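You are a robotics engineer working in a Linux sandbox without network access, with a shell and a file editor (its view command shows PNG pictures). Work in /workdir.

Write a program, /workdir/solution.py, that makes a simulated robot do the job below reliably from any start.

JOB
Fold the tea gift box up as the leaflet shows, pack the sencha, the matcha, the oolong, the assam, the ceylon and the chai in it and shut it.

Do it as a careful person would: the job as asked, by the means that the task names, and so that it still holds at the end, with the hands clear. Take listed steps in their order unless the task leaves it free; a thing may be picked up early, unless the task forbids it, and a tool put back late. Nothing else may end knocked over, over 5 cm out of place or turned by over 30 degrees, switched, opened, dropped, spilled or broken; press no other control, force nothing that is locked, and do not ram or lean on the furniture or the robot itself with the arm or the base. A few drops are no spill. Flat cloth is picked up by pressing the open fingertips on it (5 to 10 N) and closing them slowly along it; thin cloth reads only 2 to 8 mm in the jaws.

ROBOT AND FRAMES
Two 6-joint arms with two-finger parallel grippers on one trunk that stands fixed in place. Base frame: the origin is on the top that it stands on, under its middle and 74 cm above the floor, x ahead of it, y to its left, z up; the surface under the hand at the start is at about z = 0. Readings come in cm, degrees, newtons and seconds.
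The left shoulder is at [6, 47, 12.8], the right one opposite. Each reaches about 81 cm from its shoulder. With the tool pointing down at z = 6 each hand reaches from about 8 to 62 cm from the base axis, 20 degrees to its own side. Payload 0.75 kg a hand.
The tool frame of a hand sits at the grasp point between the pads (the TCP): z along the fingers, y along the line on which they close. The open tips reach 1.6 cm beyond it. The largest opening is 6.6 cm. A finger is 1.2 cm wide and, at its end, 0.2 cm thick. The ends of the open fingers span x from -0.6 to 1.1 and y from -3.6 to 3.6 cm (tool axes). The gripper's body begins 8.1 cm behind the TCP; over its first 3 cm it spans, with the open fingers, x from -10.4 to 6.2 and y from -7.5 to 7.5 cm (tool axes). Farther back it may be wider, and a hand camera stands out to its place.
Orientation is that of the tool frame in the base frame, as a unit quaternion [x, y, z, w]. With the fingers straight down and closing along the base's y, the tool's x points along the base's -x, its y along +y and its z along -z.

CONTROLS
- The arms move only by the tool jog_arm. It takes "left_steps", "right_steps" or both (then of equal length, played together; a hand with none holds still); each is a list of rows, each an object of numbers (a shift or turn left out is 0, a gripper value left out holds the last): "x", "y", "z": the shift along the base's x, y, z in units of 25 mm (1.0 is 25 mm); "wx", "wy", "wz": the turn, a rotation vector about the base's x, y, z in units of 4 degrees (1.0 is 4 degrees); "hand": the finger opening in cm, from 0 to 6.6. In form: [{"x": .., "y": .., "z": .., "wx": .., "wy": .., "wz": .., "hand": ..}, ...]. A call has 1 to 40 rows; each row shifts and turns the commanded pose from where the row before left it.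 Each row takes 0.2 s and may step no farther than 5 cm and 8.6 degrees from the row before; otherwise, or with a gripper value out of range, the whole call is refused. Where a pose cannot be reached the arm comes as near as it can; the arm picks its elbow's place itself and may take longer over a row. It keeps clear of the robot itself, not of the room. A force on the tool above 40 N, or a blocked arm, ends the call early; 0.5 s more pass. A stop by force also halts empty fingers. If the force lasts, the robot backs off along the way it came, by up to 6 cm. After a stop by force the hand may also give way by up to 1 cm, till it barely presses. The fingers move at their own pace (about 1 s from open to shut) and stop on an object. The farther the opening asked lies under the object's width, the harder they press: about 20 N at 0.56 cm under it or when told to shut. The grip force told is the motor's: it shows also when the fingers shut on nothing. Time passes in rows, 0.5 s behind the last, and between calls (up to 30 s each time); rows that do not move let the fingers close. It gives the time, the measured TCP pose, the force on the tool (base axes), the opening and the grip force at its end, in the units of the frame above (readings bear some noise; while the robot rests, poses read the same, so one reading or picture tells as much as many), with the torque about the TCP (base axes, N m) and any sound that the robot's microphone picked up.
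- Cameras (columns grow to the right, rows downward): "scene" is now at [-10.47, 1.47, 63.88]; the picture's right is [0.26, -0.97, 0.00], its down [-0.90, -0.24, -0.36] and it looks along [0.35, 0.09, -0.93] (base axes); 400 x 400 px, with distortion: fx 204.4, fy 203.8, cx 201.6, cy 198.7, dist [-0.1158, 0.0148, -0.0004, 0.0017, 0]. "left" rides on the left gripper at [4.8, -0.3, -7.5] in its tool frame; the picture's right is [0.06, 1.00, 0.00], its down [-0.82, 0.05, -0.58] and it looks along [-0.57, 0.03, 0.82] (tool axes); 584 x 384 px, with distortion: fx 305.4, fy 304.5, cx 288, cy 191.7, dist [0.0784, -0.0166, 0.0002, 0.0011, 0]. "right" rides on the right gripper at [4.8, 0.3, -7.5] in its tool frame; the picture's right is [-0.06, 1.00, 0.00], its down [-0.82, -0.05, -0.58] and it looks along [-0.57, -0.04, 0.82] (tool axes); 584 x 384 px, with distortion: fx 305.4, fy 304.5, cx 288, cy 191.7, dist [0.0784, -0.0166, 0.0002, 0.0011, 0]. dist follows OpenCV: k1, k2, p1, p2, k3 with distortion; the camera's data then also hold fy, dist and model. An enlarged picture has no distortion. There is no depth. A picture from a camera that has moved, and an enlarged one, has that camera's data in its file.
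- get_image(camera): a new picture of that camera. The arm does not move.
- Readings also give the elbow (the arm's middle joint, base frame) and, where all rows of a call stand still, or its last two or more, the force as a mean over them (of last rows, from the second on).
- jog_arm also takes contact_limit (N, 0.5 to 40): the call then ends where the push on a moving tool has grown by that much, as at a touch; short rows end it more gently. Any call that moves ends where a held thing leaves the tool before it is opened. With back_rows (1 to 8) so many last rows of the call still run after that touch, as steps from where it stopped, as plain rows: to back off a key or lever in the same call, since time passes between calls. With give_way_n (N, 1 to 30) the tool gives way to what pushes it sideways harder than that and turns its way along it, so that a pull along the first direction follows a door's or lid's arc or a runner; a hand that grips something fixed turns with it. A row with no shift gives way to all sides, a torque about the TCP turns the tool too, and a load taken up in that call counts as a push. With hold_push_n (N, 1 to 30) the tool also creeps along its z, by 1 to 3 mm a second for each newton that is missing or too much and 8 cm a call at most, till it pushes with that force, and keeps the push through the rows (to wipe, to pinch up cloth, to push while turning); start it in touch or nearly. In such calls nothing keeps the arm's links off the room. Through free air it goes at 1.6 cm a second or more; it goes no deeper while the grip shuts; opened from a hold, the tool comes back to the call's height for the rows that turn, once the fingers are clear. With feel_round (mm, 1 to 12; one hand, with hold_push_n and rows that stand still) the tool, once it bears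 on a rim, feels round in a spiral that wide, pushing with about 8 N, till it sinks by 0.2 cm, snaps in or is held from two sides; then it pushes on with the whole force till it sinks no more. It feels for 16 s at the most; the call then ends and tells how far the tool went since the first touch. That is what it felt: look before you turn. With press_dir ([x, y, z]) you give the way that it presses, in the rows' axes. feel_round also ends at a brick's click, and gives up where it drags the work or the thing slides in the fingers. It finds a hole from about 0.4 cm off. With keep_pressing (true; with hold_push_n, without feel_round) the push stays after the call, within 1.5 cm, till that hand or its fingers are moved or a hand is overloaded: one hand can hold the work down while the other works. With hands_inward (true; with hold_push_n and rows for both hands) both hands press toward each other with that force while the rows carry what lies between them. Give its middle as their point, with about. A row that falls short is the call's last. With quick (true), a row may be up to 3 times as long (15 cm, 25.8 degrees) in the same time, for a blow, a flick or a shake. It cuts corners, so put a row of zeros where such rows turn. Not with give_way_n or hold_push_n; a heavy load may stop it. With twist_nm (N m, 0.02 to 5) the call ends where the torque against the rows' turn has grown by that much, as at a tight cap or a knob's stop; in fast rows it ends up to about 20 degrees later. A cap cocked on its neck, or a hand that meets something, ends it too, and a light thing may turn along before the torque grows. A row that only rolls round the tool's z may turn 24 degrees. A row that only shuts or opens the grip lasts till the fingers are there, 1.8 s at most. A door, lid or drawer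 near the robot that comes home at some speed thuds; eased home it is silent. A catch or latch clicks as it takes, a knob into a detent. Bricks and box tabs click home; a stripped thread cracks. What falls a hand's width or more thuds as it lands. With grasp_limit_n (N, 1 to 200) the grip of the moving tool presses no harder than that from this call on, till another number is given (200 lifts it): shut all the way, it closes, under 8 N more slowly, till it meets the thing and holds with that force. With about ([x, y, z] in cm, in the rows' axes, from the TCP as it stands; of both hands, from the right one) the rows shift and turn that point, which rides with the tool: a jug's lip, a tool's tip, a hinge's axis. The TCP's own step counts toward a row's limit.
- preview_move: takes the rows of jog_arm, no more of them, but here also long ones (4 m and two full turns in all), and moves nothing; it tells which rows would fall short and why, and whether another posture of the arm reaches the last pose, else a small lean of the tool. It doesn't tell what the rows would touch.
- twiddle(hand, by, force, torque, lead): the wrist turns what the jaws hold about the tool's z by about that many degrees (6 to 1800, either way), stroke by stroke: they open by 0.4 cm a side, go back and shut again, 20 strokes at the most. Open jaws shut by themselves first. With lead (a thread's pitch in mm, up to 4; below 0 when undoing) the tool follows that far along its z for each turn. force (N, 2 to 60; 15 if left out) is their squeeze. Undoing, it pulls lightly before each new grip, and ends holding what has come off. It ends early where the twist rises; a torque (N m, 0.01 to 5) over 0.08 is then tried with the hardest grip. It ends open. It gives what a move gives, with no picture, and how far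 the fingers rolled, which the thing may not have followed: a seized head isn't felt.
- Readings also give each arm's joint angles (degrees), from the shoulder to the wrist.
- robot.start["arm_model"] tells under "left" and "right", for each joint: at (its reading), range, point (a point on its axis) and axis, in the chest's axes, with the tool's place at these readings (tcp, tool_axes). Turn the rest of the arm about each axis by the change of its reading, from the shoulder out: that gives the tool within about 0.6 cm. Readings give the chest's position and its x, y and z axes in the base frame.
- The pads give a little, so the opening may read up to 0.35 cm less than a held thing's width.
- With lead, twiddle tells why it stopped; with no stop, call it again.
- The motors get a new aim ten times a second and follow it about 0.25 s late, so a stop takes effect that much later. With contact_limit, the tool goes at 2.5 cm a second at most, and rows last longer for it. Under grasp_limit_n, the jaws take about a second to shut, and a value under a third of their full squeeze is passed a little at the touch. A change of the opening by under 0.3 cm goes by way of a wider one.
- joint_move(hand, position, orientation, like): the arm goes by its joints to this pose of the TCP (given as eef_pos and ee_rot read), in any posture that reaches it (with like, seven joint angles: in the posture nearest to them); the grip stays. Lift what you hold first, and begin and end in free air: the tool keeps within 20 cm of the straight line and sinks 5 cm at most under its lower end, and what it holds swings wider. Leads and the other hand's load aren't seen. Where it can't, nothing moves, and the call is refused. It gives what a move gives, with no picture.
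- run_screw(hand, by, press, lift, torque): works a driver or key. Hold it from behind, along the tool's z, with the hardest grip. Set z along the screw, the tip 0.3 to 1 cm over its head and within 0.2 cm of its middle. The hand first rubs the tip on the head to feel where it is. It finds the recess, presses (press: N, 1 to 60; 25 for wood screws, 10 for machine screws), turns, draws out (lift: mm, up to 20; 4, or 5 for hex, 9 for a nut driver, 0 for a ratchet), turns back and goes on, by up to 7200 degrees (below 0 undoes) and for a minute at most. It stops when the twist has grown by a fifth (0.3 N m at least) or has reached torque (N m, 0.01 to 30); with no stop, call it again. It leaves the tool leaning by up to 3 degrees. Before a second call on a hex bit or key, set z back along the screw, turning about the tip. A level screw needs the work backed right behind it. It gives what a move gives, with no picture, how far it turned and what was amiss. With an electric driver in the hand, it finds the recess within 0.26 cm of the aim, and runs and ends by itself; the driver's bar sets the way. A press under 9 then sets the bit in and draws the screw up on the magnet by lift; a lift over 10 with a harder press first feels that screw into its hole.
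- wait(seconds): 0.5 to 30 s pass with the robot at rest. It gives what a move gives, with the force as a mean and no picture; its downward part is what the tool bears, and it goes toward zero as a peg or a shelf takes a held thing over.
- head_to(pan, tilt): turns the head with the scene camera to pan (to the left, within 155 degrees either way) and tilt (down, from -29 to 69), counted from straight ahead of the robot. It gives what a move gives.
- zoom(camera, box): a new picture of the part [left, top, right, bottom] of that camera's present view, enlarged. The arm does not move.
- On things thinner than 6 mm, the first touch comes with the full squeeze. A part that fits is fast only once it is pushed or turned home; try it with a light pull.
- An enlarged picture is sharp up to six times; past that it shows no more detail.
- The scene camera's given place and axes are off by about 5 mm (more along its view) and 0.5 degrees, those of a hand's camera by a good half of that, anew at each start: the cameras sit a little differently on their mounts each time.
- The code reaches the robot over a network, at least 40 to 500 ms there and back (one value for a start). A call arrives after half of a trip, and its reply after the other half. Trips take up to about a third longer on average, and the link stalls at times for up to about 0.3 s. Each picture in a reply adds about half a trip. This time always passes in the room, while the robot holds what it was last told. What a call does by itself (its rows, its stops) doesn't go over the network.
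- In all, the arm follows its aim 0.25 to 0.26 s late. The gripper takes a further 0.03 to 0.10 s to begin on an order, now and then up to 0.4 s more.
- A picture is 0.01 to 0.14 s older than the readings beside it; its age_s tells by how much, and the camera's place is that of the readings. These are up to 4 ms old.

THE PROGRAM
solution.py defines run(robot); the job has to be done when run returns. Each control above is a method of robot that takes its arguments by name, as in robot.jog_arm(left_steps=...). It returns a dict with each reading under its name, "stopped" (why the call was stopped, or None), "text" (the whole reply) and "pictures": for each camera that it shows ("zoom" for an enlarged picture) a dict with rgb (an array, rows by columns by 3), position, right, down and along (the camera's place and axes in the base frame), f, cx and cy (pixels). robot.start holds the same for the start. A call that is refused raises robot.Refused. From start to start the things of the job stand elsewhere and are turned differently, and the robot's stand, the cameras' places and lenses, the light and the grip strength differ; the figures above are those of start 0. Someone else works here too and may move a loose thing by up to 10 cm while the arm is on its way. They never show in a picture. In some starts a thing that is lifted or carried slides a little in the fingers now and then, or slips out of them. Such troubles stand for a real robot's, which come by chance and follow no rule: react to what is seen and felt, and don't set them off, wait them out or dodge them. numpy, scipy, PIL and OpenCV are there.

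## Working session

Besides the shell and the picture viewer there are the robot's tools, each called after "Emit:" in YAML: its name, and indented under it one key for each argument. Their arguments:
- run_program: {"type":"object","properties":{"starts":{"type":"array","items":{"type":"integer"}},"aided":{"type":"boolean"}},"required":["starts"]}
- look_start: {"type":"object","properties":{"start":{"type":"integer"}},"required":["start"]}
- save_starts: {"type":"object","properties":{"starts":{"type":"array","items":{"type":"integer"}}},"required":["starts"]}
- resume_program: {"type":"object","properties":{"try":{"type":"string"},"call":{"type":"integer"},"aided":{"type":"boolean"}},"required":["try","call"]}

Start 0 reads:
time_s: 0.0
left_eef_pos: [28.96, 35.92, 26.72]
left_ee_rot: [0.0, 1.0, 0.003, -0.005]
left_wrist_force: [-0.7, 0.2, -0.6]
left_torque: [0.01, -0.02, 0.01]
left_width: 6.59
left_grasp_force: 0.1
left_joint angles: [25.8, -18.8, 0.0, 102.0, -0.1, 97.5, 25.7]
left_elbow: [2.3, 48.8, 43.09]
right_eef_pos: [39.54, -47.07, 20.32]
right_ee_rot: [-0.002, 1.0, -0.001, -0.007]
right_wrist_force: [-0.7, -0.2, 0.5]
right_torque: [0.0, 0.01, 0.02]
right_width: 6.59
right_grasp_force: 0.0
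right_joint angles: [0.0, -3.8, 0.0, 99.2, -0.1, 85.4, -0.2]
right_elbow: [10.01, -47.0, 43.1]
chest position: [0.0, 0.01, 12.8]
chest axes: [[1.0, 0.0, 0.0], [0.0, 1.0, 0.0], [0.0, 0.0, 1.0]]
head pan, tilt: [14.8, 68.8]
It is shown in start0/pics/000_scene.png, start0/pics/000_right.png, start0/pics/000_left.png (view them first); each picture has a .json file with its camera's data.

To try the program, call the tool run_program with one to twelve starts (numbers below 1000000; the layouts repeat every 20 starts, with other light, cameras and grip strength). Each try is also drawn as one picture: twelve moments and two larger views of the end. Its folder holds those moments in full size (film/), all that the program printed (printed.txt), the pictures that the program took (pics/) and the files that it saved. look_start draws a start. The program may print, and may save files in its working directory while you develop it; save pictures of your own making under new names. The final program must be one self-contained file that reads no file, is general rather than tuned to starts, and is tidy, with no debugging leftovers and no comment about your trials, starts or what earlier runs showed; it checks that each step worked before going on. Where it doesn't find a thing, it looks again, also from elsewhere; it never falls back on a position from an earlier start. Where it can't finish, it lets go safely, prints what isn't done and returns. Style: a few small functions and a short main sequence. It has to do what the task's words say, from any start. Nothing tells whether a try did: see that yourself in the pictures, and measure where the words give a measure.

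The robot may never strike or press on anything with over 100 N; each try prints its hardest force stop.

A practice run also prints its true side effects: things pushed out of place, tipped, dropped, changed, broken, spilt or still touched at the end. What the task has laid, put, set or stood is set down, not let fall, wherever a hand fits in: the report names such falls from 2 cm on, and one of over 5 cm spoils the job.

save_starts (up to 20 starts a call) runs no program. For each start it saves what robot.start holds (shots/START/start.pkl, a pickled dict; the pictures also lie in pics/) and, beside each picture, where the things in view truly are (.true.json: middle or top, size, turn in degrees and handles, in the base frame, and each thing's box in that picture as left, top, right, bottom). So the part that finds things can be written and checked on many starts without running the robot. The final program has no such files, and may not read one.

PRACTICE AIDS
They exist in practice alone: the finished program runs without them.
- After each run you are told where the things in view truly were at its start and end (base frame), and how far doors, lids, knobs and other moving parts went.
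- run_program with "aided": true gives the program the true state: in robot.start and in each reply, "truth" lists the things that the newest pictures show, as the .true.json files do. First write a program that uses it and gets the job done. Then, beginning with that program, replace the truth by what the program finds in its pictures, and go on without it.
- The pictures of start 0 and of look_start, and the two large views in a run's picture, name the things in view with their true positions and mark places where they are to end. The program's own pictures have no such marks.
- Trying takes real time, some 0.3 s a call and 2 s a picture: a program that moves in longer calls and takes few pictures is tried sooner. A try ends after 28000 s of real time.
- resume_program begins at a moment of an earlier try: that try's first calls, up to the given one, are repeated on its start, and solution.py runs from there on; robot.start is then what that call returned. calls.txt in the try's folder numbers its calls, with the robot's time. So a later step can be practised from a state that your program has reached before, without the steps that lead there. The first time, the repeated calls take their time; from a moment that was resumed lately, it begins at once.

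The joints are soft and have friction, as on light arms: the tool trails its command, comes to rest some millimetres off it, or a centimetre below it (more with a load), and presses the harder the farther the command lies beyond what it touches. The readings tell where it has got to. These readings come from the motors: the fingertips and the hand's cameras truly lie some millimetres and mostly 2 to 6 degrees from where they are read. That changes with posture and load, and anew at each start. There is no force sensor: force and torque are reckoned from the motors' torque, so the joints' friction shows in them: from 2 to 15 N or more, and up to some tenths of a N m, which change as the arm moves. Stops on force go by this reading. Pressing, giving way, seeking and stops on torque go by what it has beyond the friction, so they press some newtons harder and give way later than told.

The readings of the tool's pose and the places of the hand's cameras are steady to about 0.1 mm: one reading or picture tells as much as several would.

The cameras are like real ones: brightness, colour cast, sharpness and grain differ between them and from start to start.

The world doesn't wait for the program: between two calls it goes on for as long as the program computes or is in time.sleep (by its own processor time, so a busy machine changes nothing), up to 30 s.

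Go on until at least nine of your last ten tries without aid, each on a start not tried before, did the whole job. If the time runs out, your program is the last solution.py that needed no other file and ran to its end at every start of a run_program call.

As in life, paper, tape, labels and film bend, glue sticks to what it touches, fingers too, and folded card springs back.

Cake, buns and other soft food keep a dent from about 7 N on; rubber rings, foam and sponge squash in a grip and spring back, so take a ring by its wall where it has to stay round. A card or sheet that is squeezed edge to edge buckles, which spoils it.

```bash
cd /workdir && ls -laR . | head -50 && nproc && free -g && python3 -V && pip list 2>/dev/null | head -50
```

```text
.:
total 16
drwxr-xr-x  4 agent agent 4096 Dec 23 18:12 .
drwxr-xr-x 22 root  root  4096 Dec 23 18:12 ..
drwxr-xr-x  2 agent agent 4096 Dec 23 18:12 pics
drwxr-xr-x  3 agent agent 4096 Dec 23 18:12 start0

./pics:
total 8
drwxr-xr-x 2 agent agent 4096 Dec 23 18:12 .
drwxr-xr-x 4 agent agent 4096 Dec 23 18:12 ..

./start0:
total 12
drwxr-xr-x 3 agent agent 4096 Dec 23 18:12 .
drwxr-xr-x 4 agent agent 4096 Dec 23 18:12 ..
drwxr-xr-x 2 agent agent 4096 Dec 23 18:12 pics

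./start0/pics:
total 732
drwxr-xr-x 2 agent agent   4096 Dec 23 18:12 .
drwxr-xr-x 3 agent agent   4096 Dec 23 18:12 ..
-rw-r--r-- 1 agent agent    270 Jan  1  1970 000_left.json
-rw-r--r-- 1 agent agent 280347 Jan  1  1970 000_left.png
-rw-r--r-- 1 agent agent    275 Jan  1  1970 000_right.json
-rw-r--r-- 1 agent agent 218579 Jan  1  1970 000_right.png
-rw-r--r-- 1 agent agent    272 Jan  1  1970 000_scene.json
-rw-r--r-- 1 agent agent 225262 Jan  1  1970 000_scene.png
2
               total        used        free      shared  buff/cache   available
Mem:               3           0           3           0           0           3
Swap:              0           0           0
Python 3.13.15
```

View /workdir/start0/pics/000_scene.png

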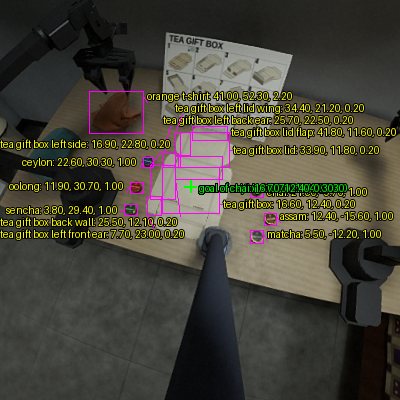

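View /workdir/start0/pics/000_right.png

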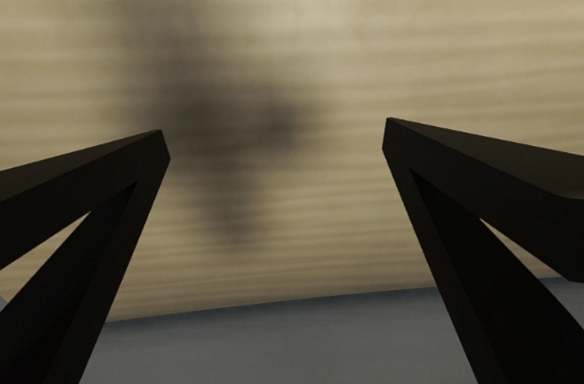

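View /workdir/start0/pics/000_left.png

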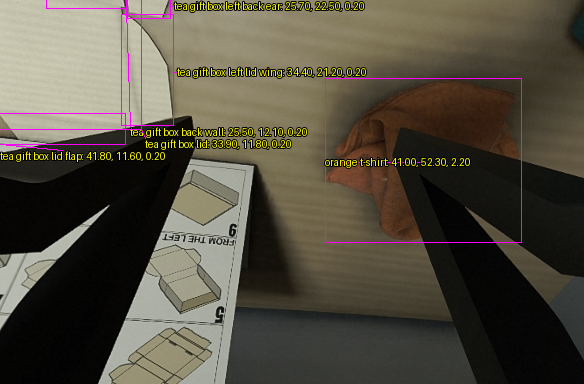

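Emit:
save_starts:
  starts: [0,1,2,3,4,5,6,7,8,9,10,11,12,13,14,15,16,17,18,19]

```text
shots/0: start.pkl, pics/000_scene.true.json, pics/000_right.true.json, pics/000_left.true.json
shots/1: start.pkl, pics/000_scene.true.json, pics/000_right.true.json, pics/000_left.true.json
shots/2: start.pkl, pics/000_scene.true.json, pics/000_right.true.json, pics/000_left.true.json
shots/3: start.pkl, pics/000_scene.true.json, pics/000_right.true.json, pics/000_left.true.json
shots/4: start.pkl, pics/000_scene.true.json, pics/000_right.true.json, pics/000_left.true.json
shots/5: start.pkl, pics/000_scene.true.json, pics/000_right.true.json, pics/000_left.true.json
shots/6: start.pkl, pics/000_scene.true.json, pics/000_right.true.json, pics/000_left.true.json
shots/7: start.pkl, pics/000_scene.true.json, pics/000_right.true.json, pics/000_left.true.json
shots/8: start.pkl, pics/000_scene.true.json, pics/000_right.true.json, pics/000_left.true.json
shots/9: start.pkl, pics/000_scene.true.json, pics/000_right.true.json, pics/000_left.true.json
shots/10: start.pkl, pics/000_scene.true.json, pics/000_right.true.json, pics/000_left.true.json
shots/11: start.pkl, pics/000_scene.true.json, pics/000_right.true.json, pics/000_left.true.json
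shots/12: start.pkl, pics/000_scene.true.json, pics/000_right.true.json, pics/000_left.true.json
shots/13: start.pkl, pics/000_scene.true.json, pics/000_right.true.json, pics/000_left.true.json
shots/14: start.pkl, pics/000_scene.true.json, pics/000_right.true.json, pics/000_left.true.json
shots/15: start.pkl, pics/000_scene.true.json, pics/000_right.true.json, pics/000_left.true.json
shots/16: start.pkl, pics/000_scene.true.json, pics/000_right.true.json, pics/000_left.true.json
shots/17: start.pkl, pics/000_scene.true.json, pics/000_right.true.json, pics/000_left.true.json
shots/18: start.pkl, pics/000_scene.true.json, pics/000_right.true.json, pics/000_left.true.json
shots/19: start.pkl, pics/000_scene.true.json, pics/000_right.true.json, pics/000_left.true.json
```

```bash
cd /workdir && cat start0/pics/*.json; python3 -c "
import numpy, scipy, PIL, cv2
print(numpy.__version__, scipy.__version__, PIL.__version__, cv2.__version__)"; python3 -c "import matplotlib" ; which gcc g++ cc
```

```text
{"position": [24.32, 35.54, 34.33], "right": [-0.06, 0.9981, 0.0083], "down": [0.8235, 0.0448, 0.5654], "along": [0.564, 0.0409, -0.8247], "f": 305.4, "cx": 288.0, "cy": 191.7, "fy": 304.5, "dist": [0.0784, -0.0166, 0.0002, 0.0011, 0], "model": "radial", "age_s": 0.017}{"position": [34.95, -46.75, 27.92], "right": [0.0559, 0.9985, -0.0028], "down": [0.826, -0.0447, 0.5619], "along": [0.5609, -0.0336, -0.8272], "f": 305.4, "cx": 288.0, "cy": 191.7, "fy": 304.5, "dist": [0.0784, -0.0166, 0.0002, 0.0011, 0], "model": "radial", "age_s": 0.044}{"position": [-10.47, 1.47, 63.88], "right": [0.2558, -0.9667, 0.0], "down": [-0.901, -0.2384, -0.3624], "along": [0.3503, 0.0927, -0.932], "f": 204.4, "cx": 201.6, "cy": 198.7, "fy": 203.8, "dist": [-0.1158, 0.0148, -0.0004, 0.0017, 0], "model":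 "radial", "age_s": 0.036}2.3.5 1.16.1 12.3.0 4.12.0Traceback (most recent call last):
  File "<string>", line 1, in <module>
    import matplotlib
ModuleNotFoundError: No module named 'matplotlib'
which: no gcc in (/usr/local/sbin:/usr/local/bin:/usr/sbin:/usr/bin:/sbin:/bin)
which: no g++ in (/usr/local/sbin:/usr/local/bin:/usr/sbin:/usr/bin:/sbin:/bin)
which: no cc in (/usr/local/sbin:/usr/local/bin:/usr/sbin:/usr/bin:/sbin:/bin)
```

```bash
cd /workdir && cat shots/0/pics/000_scene.true.json; echo; python3 -c "
import pickle
d=pickle.load(open('shots/0/start.pkl','rb'))
for k,v in d.items():
    if k=='pictures':
        for c,p in v.items(): print(c,{a:(b if a!='rgb' else b.shape) for a,b in p.items()})
    else: print(k,':',v)
"
```

```text
{"time_s": 0.0, "things": [{"name": "tea gift box", "centre": [16.6, 12.4, 0.2], "size": [16.3, 13.3, 0.3], "yaw": -92.0, "tilt": 0, "foot_top_z": [0.0, 0.3], "box": [162, 167, 219, 213]}, {"name": "sencha", "centre": [3.8, 29.4, 1.0], "size": [3.8, 3.8, 1.9], "yaw": -82.0, "tilt": 0, "foot_top_z": [0.0, 1.9], "box": [124, 204, 137, 215]}, {"name": "tea gift box inside", "top": [16.7, 12.4, 0.3], "size": [13.6, 9.6], "yaw": -92.0}, {"name": "matcha", "centre": [5.5, -12.2, 1.0], "size": [3.8, 3.8, 1.9], "yaw": -81.0, "tilt": 0, "foot_top_z": [0.0, 1.9], "box": [250, 230, 263, 243]}, {"name": "oolong", "centre": [11.9, 30.7, 1.0], "size": [3.8, 3.8, 1.9], "yaw": -87.0, "tilt": 0, "foot_top_z": [0.0, 1.9], "box": [130, 182, 143, 193]}, {"name": "assam", "centre": [12.4, -15.6, 1.0], "size": [3.8, 3.8, 1.9], "yaw": -68.0, "tilt": 0, "foot_top_z": [0.0, 1.9], "box": [264, 213, 276, 225]}, {"name": "ceylon", "centre": [22.6, 30.3, 1.0], "size": [3.8, 3.8, 1.9], "yaw": -87.0, "tilt": 0, "foot_top_z": [0.0, 1.9], "box": [143, 157, 153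, 167]}, {"name": "chai", "centre": [21.3, -9.7, 1.0], "size": [3.8, 3.8, 1.9], "yaw": -67.0, "tilt": 0, "foot_top_z": [0.0, 1.9], "box": [250, 185, 263, 197]}, {"name": "tea gift box left back ear", "centre": [25.7, 22.5, 0.2], "handles": [[27.6, 21.5, 0.2]], "moves": "turns", "axis": [-0.03, -1.0, 0.0], "pivot": [23.2, 22.6, 0.2], "now": 0.0, "shut_open": [90.0, 0.0], "box": [163, 153, 178, 167]}, {"name": "tea gift box left lid wing", "centre": [34.4, 21.2, 0.2], "handles": [[35.5, 22.4, 0.2]], "moves": "turns", "axis": [1.0, -0.03, 0.0], "pivot": [34.1, 19.5, 0.2], "now": 0.0, "shut_open": [90.0, 0.0], "box": [175, 132, 190, 155]}, {"name": "orange t-shirt", "centre": [41.0, 52.3, 2.2], "corners": [[31.5, 52.0, 1.7], [44.1, 41.7, 1.0], [52.7, 57.9, 0.5], [39.2, 63.3, 1.5]], "top_z": 6.5, "own_corners": [[38.7, 57.3, 0.3], [41.6, 51.9, 0.2], [34.8, 49.1, 0.1], [52.5, 56.7, 0.2]], "lies_open": 0.22, "neck": [44.5, 47.8, 0.2], "box": [89, 91, 143, 133]}, {"name": "tea gift box left side", "centre": [16.9, 22.8, 0.2], "moves": "turns", "axis": [1.0, -0.03, 0.0], "pivot": [16.8, 20.5, 0.2], "now": -0.0, "shut_open": [90.0, 0.0], "box": [150, 165, 175, 199]}, {"name": "tea gift box back wall", "centre": [25.5, 12.1, 0.2], "moves": "turns", "axis": [-0.03, -1.0, 0.0], "pivot": [23.2, 12.1, 0.2], "now": 0.0, "shut_open": [90.0, 0.0], "box": [175, 156, 222, 179]}, {"name": "tea gift box lid", "centre": [33.9, 11.8, 0.2], "moves": "turns", "axis": [-0.03, -1.0, 0.0], "pivot": [27.7, 12.0, 0.2], "now": 0.0, "shut_open": [90.0, 0.0], "box": [180, 132, 229, 167]}, {"name": "tea gift box left front ear", "centre": [7.7, 23.0, 0.2], "handles": [[5.5, 22.2, 0.2]], "moves": "turns", "axis": [0.03, 1.0, 0.0], "pivot": [10.6, 23.0, 0.2], "now": -0.0, "shut_open": [90.0, 0.0], "box": [147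, 196, 161, 215]}, {"name": "tea gift box lid flap", "centre": [41.8, 11.6, 0.2], "handles": [[42.9, 11.5, 0.2]], "moves": "turns", "axis": [-0.03, -1.0, 0.0], "pivot": [40.0, 11.6, 0.2], "now": -0.1, "shut_open": [90.0, 0.0], "box": [192, 126, 227, 140]}]}
stopped : None
text : time_s: 0.0
left_eef_pos: [28.96, 35.92, 26.72]
left_ee_rot: [0.0, 1.0, 0.003, -0.005]
left_wrist_force: [-0.7, 0.2, -0.6]
left_torque: [0.01, -0.02, 0.01]
left_width: 6.59
left_grasp_force: 0.1
left_joint angles: [25.8, -18.8, 0.0, 102.0, -0.1, 97.5, 25.7]
left_elbow: [2.3, 48.8, 43.09]
right_eef_pos: [39.54, -47.07, 20.32]
right_ee_rot: [-0.002, 1.0, -0.001, -0.007]
right_wrist_force: [-0.7, -0.2, 0.5]
right_torque: [0.0, 0.01, 0.02]
right_width: 6.59
right_grasp_force: 0.0
right_joint angles: [0.0, -3.8, 0.0, 99.2, -0.1, 85.4, -0.2]
right_elbow: [10.01, -47.0, 43.1]
chest position: [0.0, 0.01, 12.8]
chest axes: [[1.0, 0.0, 0.0], [0.0, 1.0, 0.0], [0.0, 0.0, 1.0]]
head pan, tilt: [14.8, 68.8]
time_s : 0.0
left_eef_pos : [28.96, 35.92, 26.72]
left_ee_rot : [0.0, 1.0, 0.003, -0.005]
left_wrist_force : [-0.7, 0.2, -0.6]
left_torque : [0.01, -0.02, 0.01]
left_width : 6.59
left_grasp_force : 0.1
left_joint angles : [25.8, -18.8, 0.0, 102.0, -0.1, 97.5, 25.7]
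left_elbow : [2.3, 48.8, 43.09]
right_eef_pos : [39.54, -47.07, 20.32]
right_ee_rot : [-0.002, 1.0, -0.001, -0.007]
right_wrist_force : [-0.7, -0.2, 0.5]
right_torque : [0.0, 0.01, 0.02]
right_width : 6.59
right_grasp_force : 0.0
right_joint angles : [0.0, -3.8, 0.0, 99.2, -0.1, 85.4, -0.2]
right_elbow : [10.01, -47.0, 43.1]
chest position : [0.0, 0.01, 12.8]
chest axes : [[1.0, 0.0, 0.0], [0.0, 1.0, 0.0], [0.0, 0.0, 1.0]]
head pan, tilt : [14.8, 68.8]
scene {'position': array([-10.47,   1.47,  63.88]), 'right': array([ 0.2558, -0.9667,  0.    ]), 'down': array([-0.901 , -0.2384, -0.3624]), 'along': array([ 0.3503,  0.0927, -0.932 ]), 'f': 204.4, 'cx': 201.6, 'cy': 198.7, 'fy': 203.8, 'dist': array([-0.1158,  0.0148, -0.0004,  0.0017,  0.    ]), 'model': 'radial', 'age_s': 0.036, 'rgb': (400, 400, 3)}
right {'position': array([ 34.95, -46.75,  27.92]), 'right': array([ 0.0559,  0.9985, -0.0028]), 'down': array([ 0.826 , -0.0447,  0.5619]), 'along': array([ 0.5609, -0.0336, -0.8272]), 'f': 305.4, 'cx': 288.0, 'cy': 191.7, 'fy': 304.5, 'dist': array([ 0.0784, -0.0166,  0.0002,  0.0011,  0.    ]), 'model': 'radial', 'age_s': 0.044, 'rgb': (384, 584, 3)}
left {'position': array([24.32, 35.54, 34.33]), 'right': array([-0.06  ,  0.9981,  0.0083]), 'down': array([0.8235, 0.0448, 0.5654]), 'along': array([ 0.564 ,  0.0409, -0.8247]), 'f': 305.4, 'cx': 288.0, 'cy': 191.7, 'fy': 304.5, 'dist': array([ 0.0784, -0.0166,  0.0002,  0.0011,  0.    ]), 'model': 'radial', 'age_s': 0.017, 'rgb': (384, 584, 3)}
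arm_model : {'left': {'at': [25.81, -18.85, 0.0, 102.01, -0.07, 97.55, 25.71], 'range': [[-175.0, 175.0], [-104.0, 70.0], [0.0, 0.0], [2.0, 178.0], [-175.0, 175.0], [-105.0, 126.0], [-175.0, 175.0]], 'point': [[6.0, 47.0, -4.8], [6.0, 47.0, 0.0], [6.0, 47.0, 0.0], [2.35, 48.77, 30.32], [20.23, 40.12, 32.7], [29.17, 35.8, 33.89], [29.05, 35.87, 23.41]], 'axis': [[0.0, 0.0, -1.0], [0.4353, 0.9003, 0.0], [0.0, 0.0, 0.0], [0.4353, 0.9003, 0.0], [-0.8939, 0.4322, -0.119], [0.4352, 0.9003, 0.0013], [0.0106, -0.0066, 0.9999]], 'slides': [False, False, False, False, False, False, False], 'tcp': [28.96, 35.93, 13.92], 'tool_axes': [[-1.0, 0.0007, 0.0098], [0.0008, 1.0, 0.0066], [-0.0098, 0.0066, -0.9999]]}, 'right': {'at': [-0.02, -3.79, 0.0, 99.23, -0.14, 85.41, -0.22], 'range': [[-175.0, 175.0], [-104.0, 70.0], [0.0, 0.0], [2.0, 178.0], [-175.0, 175.0], [-105.0, 126.0], [-175.0, 175.0]], 'point': [[6.0, -47.0, -4.8], [6.0, -47.0, 0.0], [6.0, -47.0, 0.0], [9.96, -47.0, 30.33], [29.87, -47.01, 28.44], [39.82, -47.01, 27.49], [39.67, -47.04, 17.02]], 'axis': [[0.0, 0.0, 1.0], [0.0003, 1.0, 0.0], [0.0, 0.0, 0.0], [0.0003, 1.0, 0.0], [0.9955, -0.0003, -0.0947], [0.0, 1.0, -0.0025], [-0.0147, -0.0025, -0.9999]], 'slides': [False, False, False, False, False, False, False], 'tcp': [39.54, -47.06, 7.52], 'tool_axes': [[-0.9999, -0.003, 0.014], [-0.003, 1.0, -0.0025], [-0.0139, -0.0025, -0.9999]]}}
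```

```bash
cd /workdir && python3 -c "
import cv2, numpy as np
ims=[cv2.imread(f'shots/{i}/pics/000_scene.png') for i in range(20)]
for k in range(2):
    rows=[np.hstack(ims[k*10+r*5:k*10+r*5+5]) for r in range(2)]
    cv2.imwrite(f'/tmp/m{k}.png',np.vstack(rows))
"
```

```text
(no output)
```

View /tmp/m0.png

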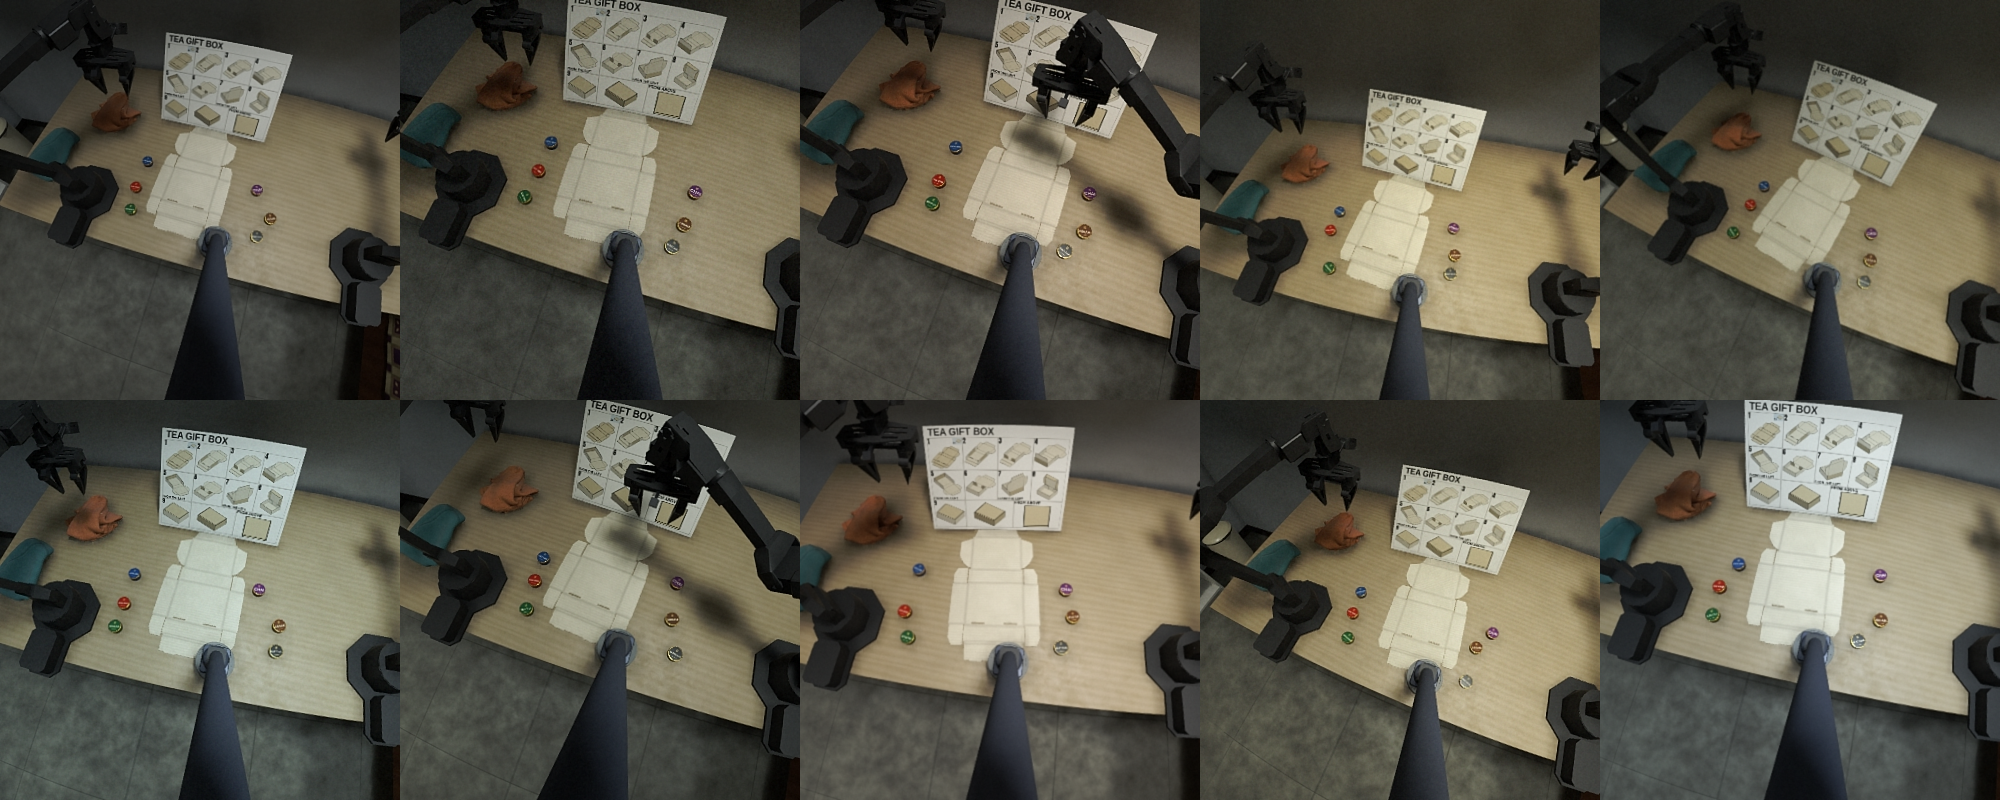

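View /tmp/m1.png

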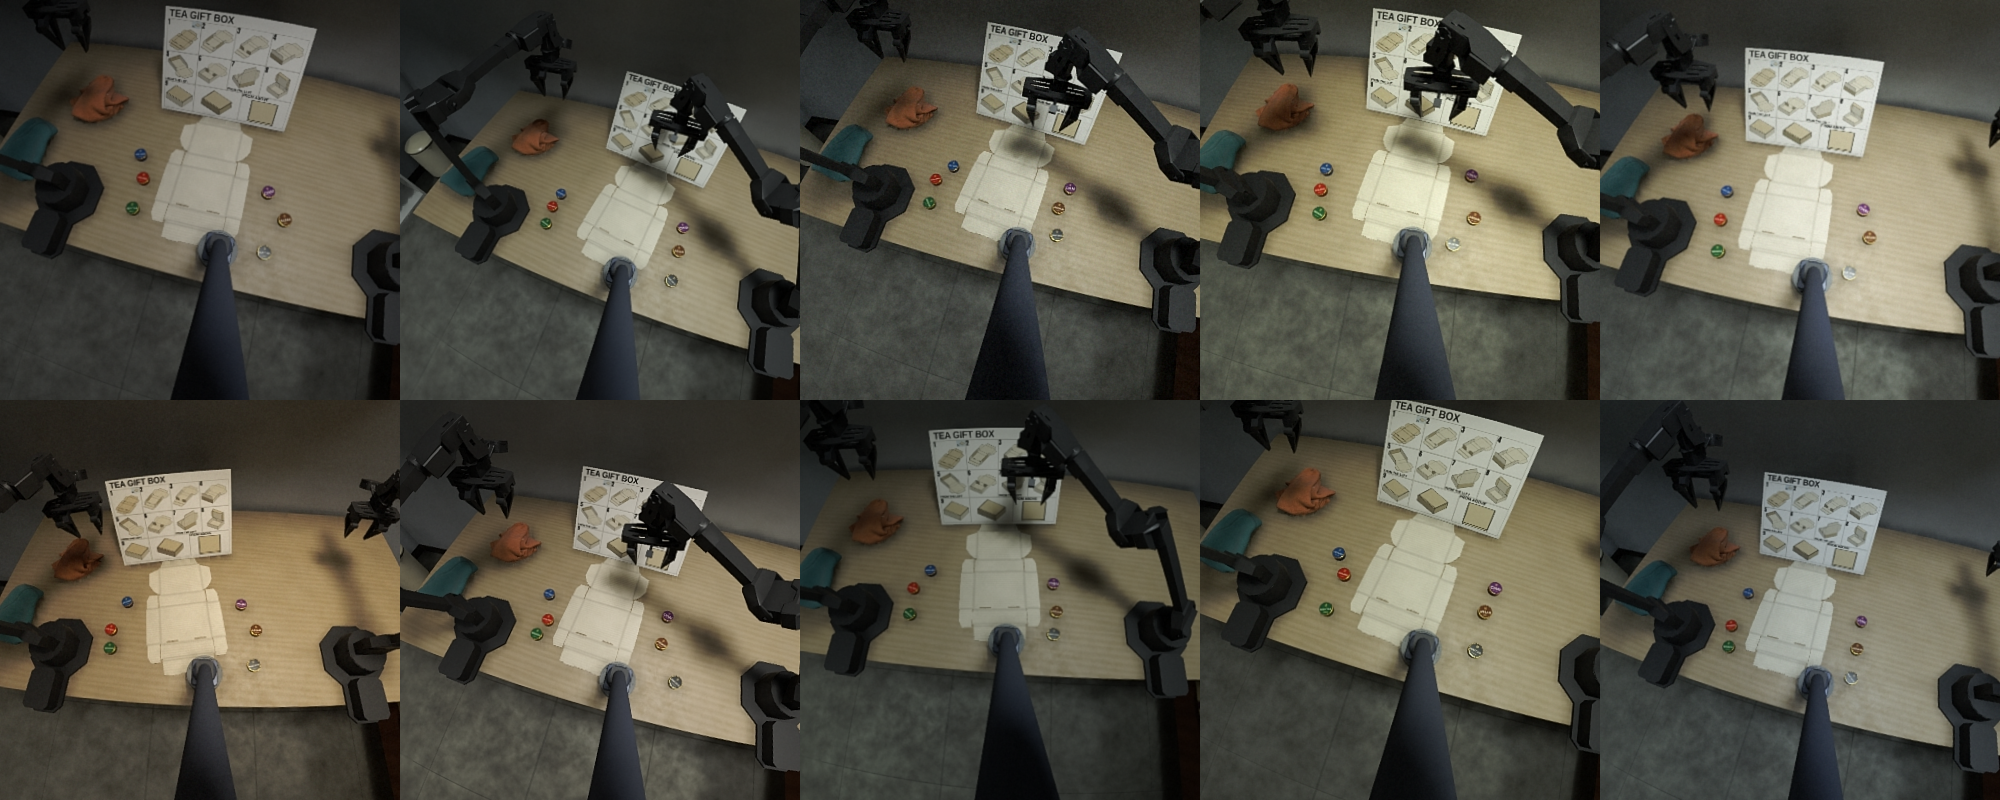

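```bash
cd /workdir && python3 -c "
import json
for i in range(20):
    t=json.load(open(f'shots/{i}/pics/000_scene.true.json'))['things']
    s=f'{i}: '
    for th in t:
        if th['name'] in ('tea gift box',): s+=f\"box {th['centre']} {th['size']} yaw {th['yaw']} | \"
        elif th['name'] in ('sencha','matcha','oolong','assam','ceylon','chai'): s+=f\"{th['name'][:3]} {th['centre'][:2]} {th['size'][0]} \"
    print(s)
names=set()
for i in range(20):
  for c in ('scene','left','right'):
    for th in json.load(open(f'shots/{i}/pics/000_{c}.true.json'))['things']: names.add(th['name'])
print(names)
"
cat > solution.py <<'EOF'
import numpy as np, cv2, json
def save(n,r,k):
    cv2.imwrite(n+'.png', r['pictures'][k]['rgb'][:,:,::-1])
def run(robot):
    print(robot.start.get('truth'))
    r=robot.head_to(pan=10,tilt=45)
    print(r['text'])
    r=robot.get_image(camera='scene'); save('a',r,'scene')
    print(r['text'])
    p=r['pictures']['scene']
    def px(P):
        d=np.array(P)-p['position']
        return np.array([d@p['right'],d@p['down']])/(d@p['along'])*p['f']+[p['cx'],p['cy']]
    c=px([48,12,14])
    r=robot.zoom(camera='scene',box=[int(c[0]-70),int(c[1]-70),int(c[0]+70),int(c[1]+70)]); save('z0',r,'zoom')
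    print(r['text']); print({k:(v if k!='rgb' else v.shape) for k,v in r['pictures']['zoom'].items()})
    k=1
    for dy in (-30,30):
        for dx in (-32,32):
            r=robot.zoom(camera='scene',box=[int(c[0]+dx-35),int(c[1]+dy-35),int(c[0]+dx+35),int(c[1]+dy+35)]); save(f'z{k}',r,'zoom'); k+=1
    r=robot.head_to(pan=25,tilt=69)
    r=robot.get_image(camera='scene'); p=r['pictures']['scene']
    c=px([20,12,0])
    r=robot.zoom(camera='scene',box=[int(c[0]-70),int(c[1]-70),int(c[0]+70),int(c[1]+70)]); save('b0',r,'zoom')
    c=px([10,12,0])
    r=robot.zoom(camera='scene',box=[int(c[0]-45),int(c[1]-45),int(c[0]+45),int(c[1]+45)]); save('b1',r,'zoom')
    print(r.get('truth'))
EOF
```

```text
0: box [16.6, 12.4, 0.2] [16.3, 13.3, 0.3] yaw -92.0 | sen [3.8, 29.4] 3.8 mat [5.5, -12.2] 3.8 ool [11.9, 30.7] 3.8 ass [12.4, -15.6] 3.8 cey [22.6, 30.3] 3.8 cha [21.3, -9.7] 3.8 
1: box [16.7, 9.0, 0.2] [16.3, 13.3, 0.3] yaw -87.0 | sen [6.4, 29.3] 3.8 mat [4.8, -11.7] 3.8 ool [15.0, 28.7] 3.8 ass [11.3, -13.6] 3.8 cey [24.8, 28.7] 3.8 cha [21.3, -14.9] 3.8 
2: box [16.7, 5.4, 0.2] [16.3, 13.3, 0.3] yaw -91.0 | sen [5.3, 26.4] 3.8 mat [4.4, -10.5] 3.8 ool [12.0, 27.4] 3.8 ass [10.9, -14.1] 3.8 cey [23.8, 27.2] 3.8 cha [21.9, -13.2] 3.8 
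3: box [16.7, 10.5, 0.2] [16.3, 13.3, 0.3] yaw -98.0 | sen [2.3, 25.8] 3.8 mat [7.5, -11.5] 3.8 ool [14.7, 29.8] 3.8 ass [13.6, -12.5] 3.8 cey [22.4, 29.1] 3.8 cha [23.2, -11.6] 3.8 
4: box [17.0, 12.6, 0.2] [16.3, 13.3, 0.3] yaw -99.0 | sen [3.3, 30.6] 3.8 mat [4.3, -11.2] 3.8 ool [14.0, 30.2] 3.8 ass [11.0, -11.3] 3.8 cey [22.3, 29.3] 3.8 cha [19.3, -9.5] 3.8 
5: box [16.5, 7.5, 0.2] [16.3, 13.3, 0.3] yaw -92.0 | sen [4.4, 29.5] 3.8 mat [6.1, -16.0] 3.8 ool [11.8, 29.3] 3.8 ass [13.6, -16.3] 3.8 cey [22.0, 29.3] 3.8 cha [24.0, -9.5] 3.8 
6: box [16.9, 10.7, 0.2] [16.3, 13.3, 0.3] yaw -95.0 | sen [3.0, 26.8] 3.8 mat [3.5, -14.9] 3.8 ool [11.7, 28.1] 3.8 ass [12.5, -12.1] 3.8 cey [19.5, 28.7] 3.8 cha [23.7, -11.3] 3.8 
7: box [16.6, 5.7, 0.2] [16.3, 13.3, 0.3] yaw -84.0 | sen [3.4, 27.6] 3.8 mat [5.9, -13.3] 3.8 ool [10.5, 30.5] 3.8 ass [14.9, -16.3] 3.8 cey [24.3, 29.9] 3.8 cha [23.1, -14.2] 3.8 
8: box [17.1, 5.5, 0.2] [16.3, 13.3, 0.3] yaw -86.0 | sen [2.6, 26.2] 3.8 mat [3.7, -11.7] 3.8 ool [10.8, 28.7] 3.8 ass [14.5, -12.0] 3.8 cey [19.0, 29.8] 3.8 cha [21.1, -15.9] 3.8 
9: box [16.4, 7.4, 0.2] [16.3, 13.3, 0.3] yaw -87.0 | sen [3.7, 28.0] 3.8 mat [4.8, -10.9] 3.8 ool [12.0, 28.9] 3.8 ass [11.6, -16.1] 3.8 cey [19.9, 25.7] 3.8 cha [24.8, -14.8] 3.8 
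10: box [16.5, 8.0, 0.2] [16.3, 13.3, 0.3] yaw -90.0 | sen [5.9, 25.7] 3.8 mat [2.5, -12.1] 3.8 ool [15.5, 25.8] 3.8 ass [12.7, -16.4] 3.8 cey [23.2, 29.3] 3.8 cha [19.8, -10.7] 3.8 
11: box [17.5, 3.8, 0.2] [16.3, 13.3, 0.3] yaw -98.0 | sen [7.2, 28.4] 3.8 mat [3.5, -15.3] 3.8 ool [13.8, 29.3] 3.8 ass [13.1, -15.5] 3.8 cey [19.6, 28.6] 3.8 cha [21.5, -15.5] 3.8 
12: box [16.9, 8.3, 0.2] [16.3, 13.3, 0.3] yaw -96.0 | sen [6.3, 29.7] 3.8 mat [6.0, -10.7] 3.8 ool [14.6, 30.6] 3.8 ass [14.5, -9.8] 3.8 cey [20.7, 26.6] 3.8 cha [22.0, -12.4] 3.8 
13: box [16.5, 4.8, 0.2] [16.3, 13.3, 0.3] yaw -97.0 | sen [5.3, 27.3] 3.8 mat [2.6, -10.8] 3.8 ool [12.5, 29.1] 3.8 ass [10.7, -16.1] 3.8 cey [19.4, 29.3] 3.8 cha [24.0, -14.8] 3.8 
14: box [16.9, 9.9, 0.2] [16.3, 13.3, 0.3] yaw -91.0 | sen [2.6, 27.0] 3.8 mat [3.1, -9.6] 3.8 ool [12.0, 29.4] 3.8 ass [13.9, -14.5] 3.8 cey [21.6, 30.4] 3.8 cha [22.4, -12.3] 3.8 
15: box [16.7, 6.9, 0.2] [16.3, 13.3, 0.3] yaw -81.0 | sen [6.7, 29.8] 3.8 mat [3.1, -14.5] 3.8 ool [12.9, 30.8] 3.8 ass [14.2, -16.1] 3.8 cey [23.2, 27.3] 3.8 cha [23.3, -11.9] 3.8 
16: box [17.1, 9.4, 0.2] [16.3, 13.3, 0.3] yaw -94.0 | sen [7.4, 27.8] 3.8 mat [3.7, -16.4] 3.8 ool [13.0, 26.1] 3.8 ass [14.3, -10.9] 3.8 cey [22.3, 29.2] 3.8 cha [24.1, -11.7] 3.8 
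17: box [17.0, 3.1, 0.2] [16.3, 13.3, 0.3] yaw -85.0 | sen [6.6, 30.2] 3.8 mat [3.5, -13.8] 3.8 ool [15.3, 30.8] 3.8 ass [10.5, -14.8] 3.8 cey [22.1, 26.4] 3.8 cha [19.9, -14.0] 3.8 
18: box [16.5, 8.5, 0.2] [16.3, 13.3, 0.3] yaw -96.0 | sen [3.8, 27.6] 3.8 mat [3.8, -13.7] 3.8 ool [15.2, 26.7] 3.8 ass [14.8, -14.3] 3.8 cey [21.3, 30.8] 3.8 cha [22.7, -16.1] 3.8 
19: box [17.0, 12.0, 0.2] [16.3, 13.3, 0.3] yaw -90.0 | sen [4.1, 28.8] 3.8 mat [4.3, -9.8] 3.8 ool [11.0, 30.8] 3.8 ass [13.5, -10.3] 3.8 cey [24.2, 29.9] 3.8 cha [23.3, -10.5] 3.8 
{'oolong', 'box leaflet', 'tea gift box', 'chai', 'assam', 'matcha', 'tea gift box lid flap', 'tea gift box left front ear', 'tea gift box left side', 'tea gift box left lid wing', 'tea gift box lid', 'tea gift box right side', 'orange t-shirt', 'sencha', 'tea gift box right back ear', 'tea gift box right lid wing', 'tea gift box inside', 'ceylon', 'tea gift box left back ear', 'teal shorts', 'tea gift box back wall'}
```

Emit:
run_program:
  starts: [0]
  aided: true

```text
start 0: the program ran to its end; ended at 9 s after 11 calls; force stops 0; side effects: none; picture: runs/002_start0/film.png
truly, at the start (base frame, cm): tea gift box middle [16.6, 12.4, 0.2], turned -92.0 degrees; sencha middle [3.8, 29.4, 1.0], turned -82.0 degrees; tea gift box inside top [16.7, 12.4, 0.3], turned -92.0 degrees; matcha middle [5.5, -12.2, 1.0], turned -81.0 degrees; oolong middle [11.9, 30.7, 1.0], turned -87.0 degrees; assam middle [12.4, -15.6, 1.0], turned -68.0 degrees; ceylon middle [22.6, 30.3, 1.0], turned -87.0 degrees; chai middle [21.3, -9.7, 1.0], turned -67.0 degrees; tea gift box left back ear middle [25.7, 22.5, 0.2], turned to 0.0 degrees (shut 90.0, open 0.0); tea gift box left lid wing middle [34.4, 21.2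, 0.2], turned to 0.0 degrees (shut 90.0, open 0.0); orange t-shirt middle [41.0, 52.3, 2.2], its own corners (two of the hem, then the upper outer ends) [[38.7, 57.3, 0.3], [41.6, 51.9, 0.2], [34.8, 49.1, 0.1], [52.5, 56.7, 0.2]], the middle of its top edge [44.5, 47.8, 0.2], 22% lying open; tea gift box left side middle [16.9, 22.8, 0.2], turned to -0.0 degrees (shut 90.0, open 0.0); tea gift box back wall middle [25.5, 12.1, 0.2], turned to 0.0 degrees (shut 90.0, open 0.0); tea gift box lid middle [33.9, 11.8, 0.2], turned to 0.0 degrees (shut 90.0, open 0.0); tea gift box left front ear middle [7.7, 23.0, 0.2], turned to -0.0 degrees (shut 90.0, open 0.0); tea gift box lid flap middle [41.8, 11.6, 0.2], turned to -0.1 degrees (shut 90.0, open 0.0)
truly, at the end (base frame, cm): tea gift box middle [16.6, 12.4, 0.2], turned -92.0 degrees; sencha middle [3.8, 29.4, 1.0], turned -82.0 degrees; tea gift box inside top [16.7, 12.4, 0.3], turned -92.0 degrees; matcha middle [5.5, -12.2, 1.0], turned -81.0 degrees; oolong middle [11.9, 30.7, 1.0], turned -87.0 degrees; assam middle [12.4, -15.6, 1.0], turned -68.0 degrees; ceylon middle [22.6, 30.3, 1.0], turned -87.0 degrees; chai middle [21.3, -9.7, 1.0], turned -67.0 degrees; tea gift box left back ear middle [25.7, 22.5, 0.2], turned to 0.0 degrees (shut 90.0, open 0.0); tea gift box left lid wing middle [34.4, 21.2, 0.2], turned to 0.0 degrees (shut 90.0, open 0.0); orange t-shirt middle [41.0, 52.3, 2.2], its own corners (two of the hem, then the upper outer ends) [[38.7, 57.3, 0.3], [41.6, 51.9, 0.2], [34.8, 49.1, 0.1], [52.5, 56.7, 0.2]], the middle of its top edge [44.5, 47.8, 0.2], 22% lying open; tea gift box left side middle [16.9, 22.8, 0.2], turned to -0.0 degrees (shut 90.0, open 0.0); tea gift box back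 wall middle [25.5, 12.1, 0.2], turned to 0.0 degrees (shut 90.0, open 0.0); tea gift box lid middle [33.9, 11.8, 0.2], turned to 0.0 degrees (shut 90.0, open 0.0); tea gift box left front ear middle [7.7, 23.0, 0.2], turned to -0.0 degrees (shut 90.0, open 0.0); tea gift box lid flap middle [41.8, 11.6, 0.2], turned to -0.1 degrees (shut 90.0, open 0.0)
truly, parts that move: tea gift box left back ear turns from 90 (shut) to 0 (open) degrees: 0 at the start, 0 to 0 on the way, 0 at the end; tea gift box left lid wing turns from 90 (shut) to 0 (open) degrees: 0 at the start, 0 to 0 on the way, 0 at the end; tea gift box left side turns from 90 (shut) to 0 (open) degrees: -0 at the start, -0 to -0 on the way, -0 at the end; tea gift box back wall turns from 90 (shut) to 0 (open) degrees: 0 at the start, 0 to 0 on the way, 0 at the end; tea gift box lid turns from 90 (shut) to 0 (open) degrees: 0 at the start, 0 to 0 on the way, 0 at the end; tea gift box left front ear turns from 90 (shut) to 0 (open) degrees: -0 at the start, -0 to -0 on the way, -0 at the end; tea gift box lid flap turns from 90 (shut) to 0 (open) degrees: -0.1 at the start, -0.1 to -0.1 on the way, -0.1 at the end
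sencha', 'centre': [3.8, 29.4, 1.0], 'size': [3.8, 3.8, 1.9], 'yaw': -82.0, 'tilt': 0, 'foot_top_z': [0.0, 1.9]}, {'name': 'tea gift box inside', 'top': [16.7, 12.4, 0.3], 'size': [13.6, 9.6], 'yaw': -92.0}, {'name': 'matcha', 'centre': [5.5, -12.2, 1.0], 'size': [3.8, 3.8, 1.9], 'yaw': -81.0, 'tilt': 0, 'foot_top_z': [0.0, 1.9]}, {'name': 'oolong', 'centre': [11.9, 30.7, 1.0], 'size': [3.8, 3.8, 1.9], 'yaw': -87.0, 'tilt': 0, 'foot_top_z': [0.0, 1.9]}, {'name': 'assam', 'centre': [12.4, -15.6, 1.0], 'size': [3.8, 3.8, 1.9], 'yaw': -68.0, 'tilt': 0, 'foot_top_z': [0.0, 1.9]}, {'name': 'ceylon', 'centre': [22.6, 30.3, 1.0], 'size': [3.8, 3.8, 1.9], 'yaw': -87.0, 'tilt': 0, 'foot_top_z': [0.0, 1.9]}, {'name': 'chai', 'centre': [21.3, -9.7, 1.0], 'size': [3.8, 3.8, 1.9], 'yaw': -67.0, 'tilt': 0, 'foot_top_z': [0.0, 1.9]}, {'name': 'tea gift box left back ear', 'centre': [25.7, 22.5, 0.2], 'handles': [[27.6, 21.5, 0.2]], 'moves': 'turns', 'axis': [-0.03, -1.0, 0.0], 'pivot': [23.2, 22.6, 0.2], 'now': 0.0, 'shut_open': [90.0, 0.0]}, {'name': 'tea gift box left lid wing', 'centre': [34.4, 21.2, 0.2], 'handles': [[35.5, 22.4, 0.2]], 'moves': 'turns', 'axis': [1.0, -0.03, 0.0], 'pivot': [34.1, 19.5, 0.2], 'now': 0.0, 'shut_open': [90.0, 0.0]}, {'name': 'orange t-shirt', 'centre': [41.0, 52.3, 2.2], 'corners': [[31.5, 52.0, 1.7], [44.1, 41.7, 1.0], [52.7, 57.9, 0.5], [39.2, 63.3, 1.5]], 'top_z': 6.5, 'own_corners': [[38.7, 57.3, 0.3], [41.6, 51.9, 0.2], [34.8, 49.1, 0.1], [52.5, 56.7, 0.2]], 'lies_open': 0.22, 'neck': [44.5, 47.8, 0.2]}, {'name': 'tea gift box left side', 'centre': [16.9, 22.8, 0.2], 'moves': 'turns', 'axis': [1.0, -0.03, 0.0], 'pivot': [16.8, 20.5, 0.2], 'now': -0.0, 'shut_open': [90.0, 0.0]}, {'name': 'tea gift box back wall', 'centre': [25.5, 12.1, 0.2], 'moves':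 'turns', 'axis': [-0.03, -1.0, 0.0], 'pivot': [23.2, 12.1, 0.2], 'now': 0.0, 'shut_open': [90.0, 0.0]}, {'name': 'tea gift box lid', 'centre': [33.9, 11.8, 0.2], 'moves': 'turns', 'axis': [-0.03, -1.0, 0.0], 'pivot': [27.7, 12.0, 0.2], 'now': 0.0, 'shut_open': [90.0, 0.0]}, {'name': 'tea gift box left front ear', 'centre': [7.7, 23.0, 0.2], 'handles': [[5.5, 22.2, 0.2]], 'moves': 'turns', 'axis': [0.03, 1.0, 0.0], 'pivot': [10.6, 23.0, 0.2], 'now': -0.0, 'shut_open': [90.0, 0.0]}, {'name': 'tea gift box lid flap', 'centre': [41.8, 11.6, 0.2], 'handles': [[42.9, 11.5, 0.2]], 'moves': 'turns', 'axis': [-0.03, -1.0, 0.0], 'pivot': [40.0, 11.6, 0.2], 'now': -0.1, 'shut_open': [90.0, 0.0]}]
```

```bash
cd /workdir && ls -R runs/002_start0; cut -c1-600 runs/002_start0/printed.txt | tail -n +2| head -80; cat runs/002_start0/calls.txt
```

```text
runs/002_start0:
a.png
b0.png
b1.png
calls.txt
film
film.png
pics
printed.txt
solution.py
z0.png
z1.png
z2.png
z3.png
z4.png

runs/002_start0/film:
00_0s.png
01_0s.png
02_2s.png
03_2s.png
04_2s.png
05_2s.png
06_7s.png
07_7s.png
08_7s.png
09_7s.png
10_9s.png
11_9s.png

runs/002_start0/pics:
000_left.json
000_left.png
000_right.json
000_right.png
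000_scene.json
000_scene.png
002_scene.json
002_scene.png
003_zoom.json
003_zoom.png
004_zoom.json
004_zoom.png
005_zoom.json
005_zoom.png
006_zoom.json
006_zoom.png
007_zoom.json
007_zoom.png
009_scene.json
009_scene.png
010_zoom.json
010_zoom.png
011_zoom.json
011_zoom.png
time_s: 1.6
left_eef_pos: [28.96, 35.92, 26.72]
left_ee_rot: [0.0, 1.0, 0.003, -0.005]
left_wrist_force: [1.0, 0.2, -0.6]
left_torque: [-0.04, -0.1, -0.01]
left_width: 6.59
left_grasp_force: 0.0
left_joint angles: [25.8, -18.9, 0.0, 102.0, -0.1, 97.6, 25.7]
left_elbow: [2.3, 48.8, 43.09]
right_eef_pos: [39.53, -47.04, 20.31]
right_ee_rot: [-0.002, 1.0, -0.001, -0.007]
right_wrist_force: [0.2, 0.4, 0.2]
right_torque: [-0.08, 0.08, -0.02]
right_width: 6.59
right_grasp_force: 0.1
right_joint angles: [0.0, -3.8, 0.0, 99.2, -0.1, 85.4, -0.2]
right_elbow: [10.01, -47.0, 43.1]
chest position: [0.0, 0.01, 12.8]
chest axes: [[1.0, 0.0, 0.0], [0.0, 1.0, 0.0], [0.0, 0.0, 1.0]]
head pan, tilt: [10.0, 45.0]
taken
2.76 times; it has an f, cx and cy of its own
{'position': array([-7.74,  1.45, 66.85]), 'right': array([ 0.1728, -0.985 ,  0.    ]), 'down': array([-0.6963, -0.1221, -0.7073]), 'along': array([ 0.6966,  0.1222, -0.7069]), 'f': 564.4, 'cx': 208.1, 'cy': 222.5, 'age_s': 0.035, 'rgb': (400, 400, 3)}
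[{'name': 'tea gift box', 'centre': [16.6, 12.4, 0.2], 'size': [16.3, 13.3, 0.3], 'yaw': -92.0, 'tilt': 0, 'foot_top_z': [0.0, 0.3]}, {'name': 'sencha', 'centre': [3.8, 29.4, 1.0], 'size': [3.8, 3.8, 1.9], 'yaw': -82.0, 'tilt': 0, 'foot_top_z': [0.0, 1.9]}, {'name': 'tea gift box inside', 'top': [16.7, 12.4, 0.3], 'size': [13.6, 9.6], 'yaw': -92.0}, {'name': 'matcha', 'centre': [5.5, -12.2, 1.0], 'size': [3.8, 3.8, 1.9], 'yaw': -81.0, 'tilt': 0, 'foot_top_z': [0.0, 1.9]}, {'name': 'oolong', 'centre': [11.9, 30.7, 1.0], 'size': [3.8, 3.8, 1.9], 'yaw': -87.0, 'tilt': 0, 'foot_top_z': [0.0, 1.9]}
1 1.6 s head_to
2 2.0 s get_image
3 2.6 s zoom
4 3.1 s zoom
5 3.7 s zoom
6 4.3 s zoom
7 4.9 s zoom
8 6.8 s head_to
9 7.2 s get_image
10 7.7 s zoom
11 8.3 s zoom
```

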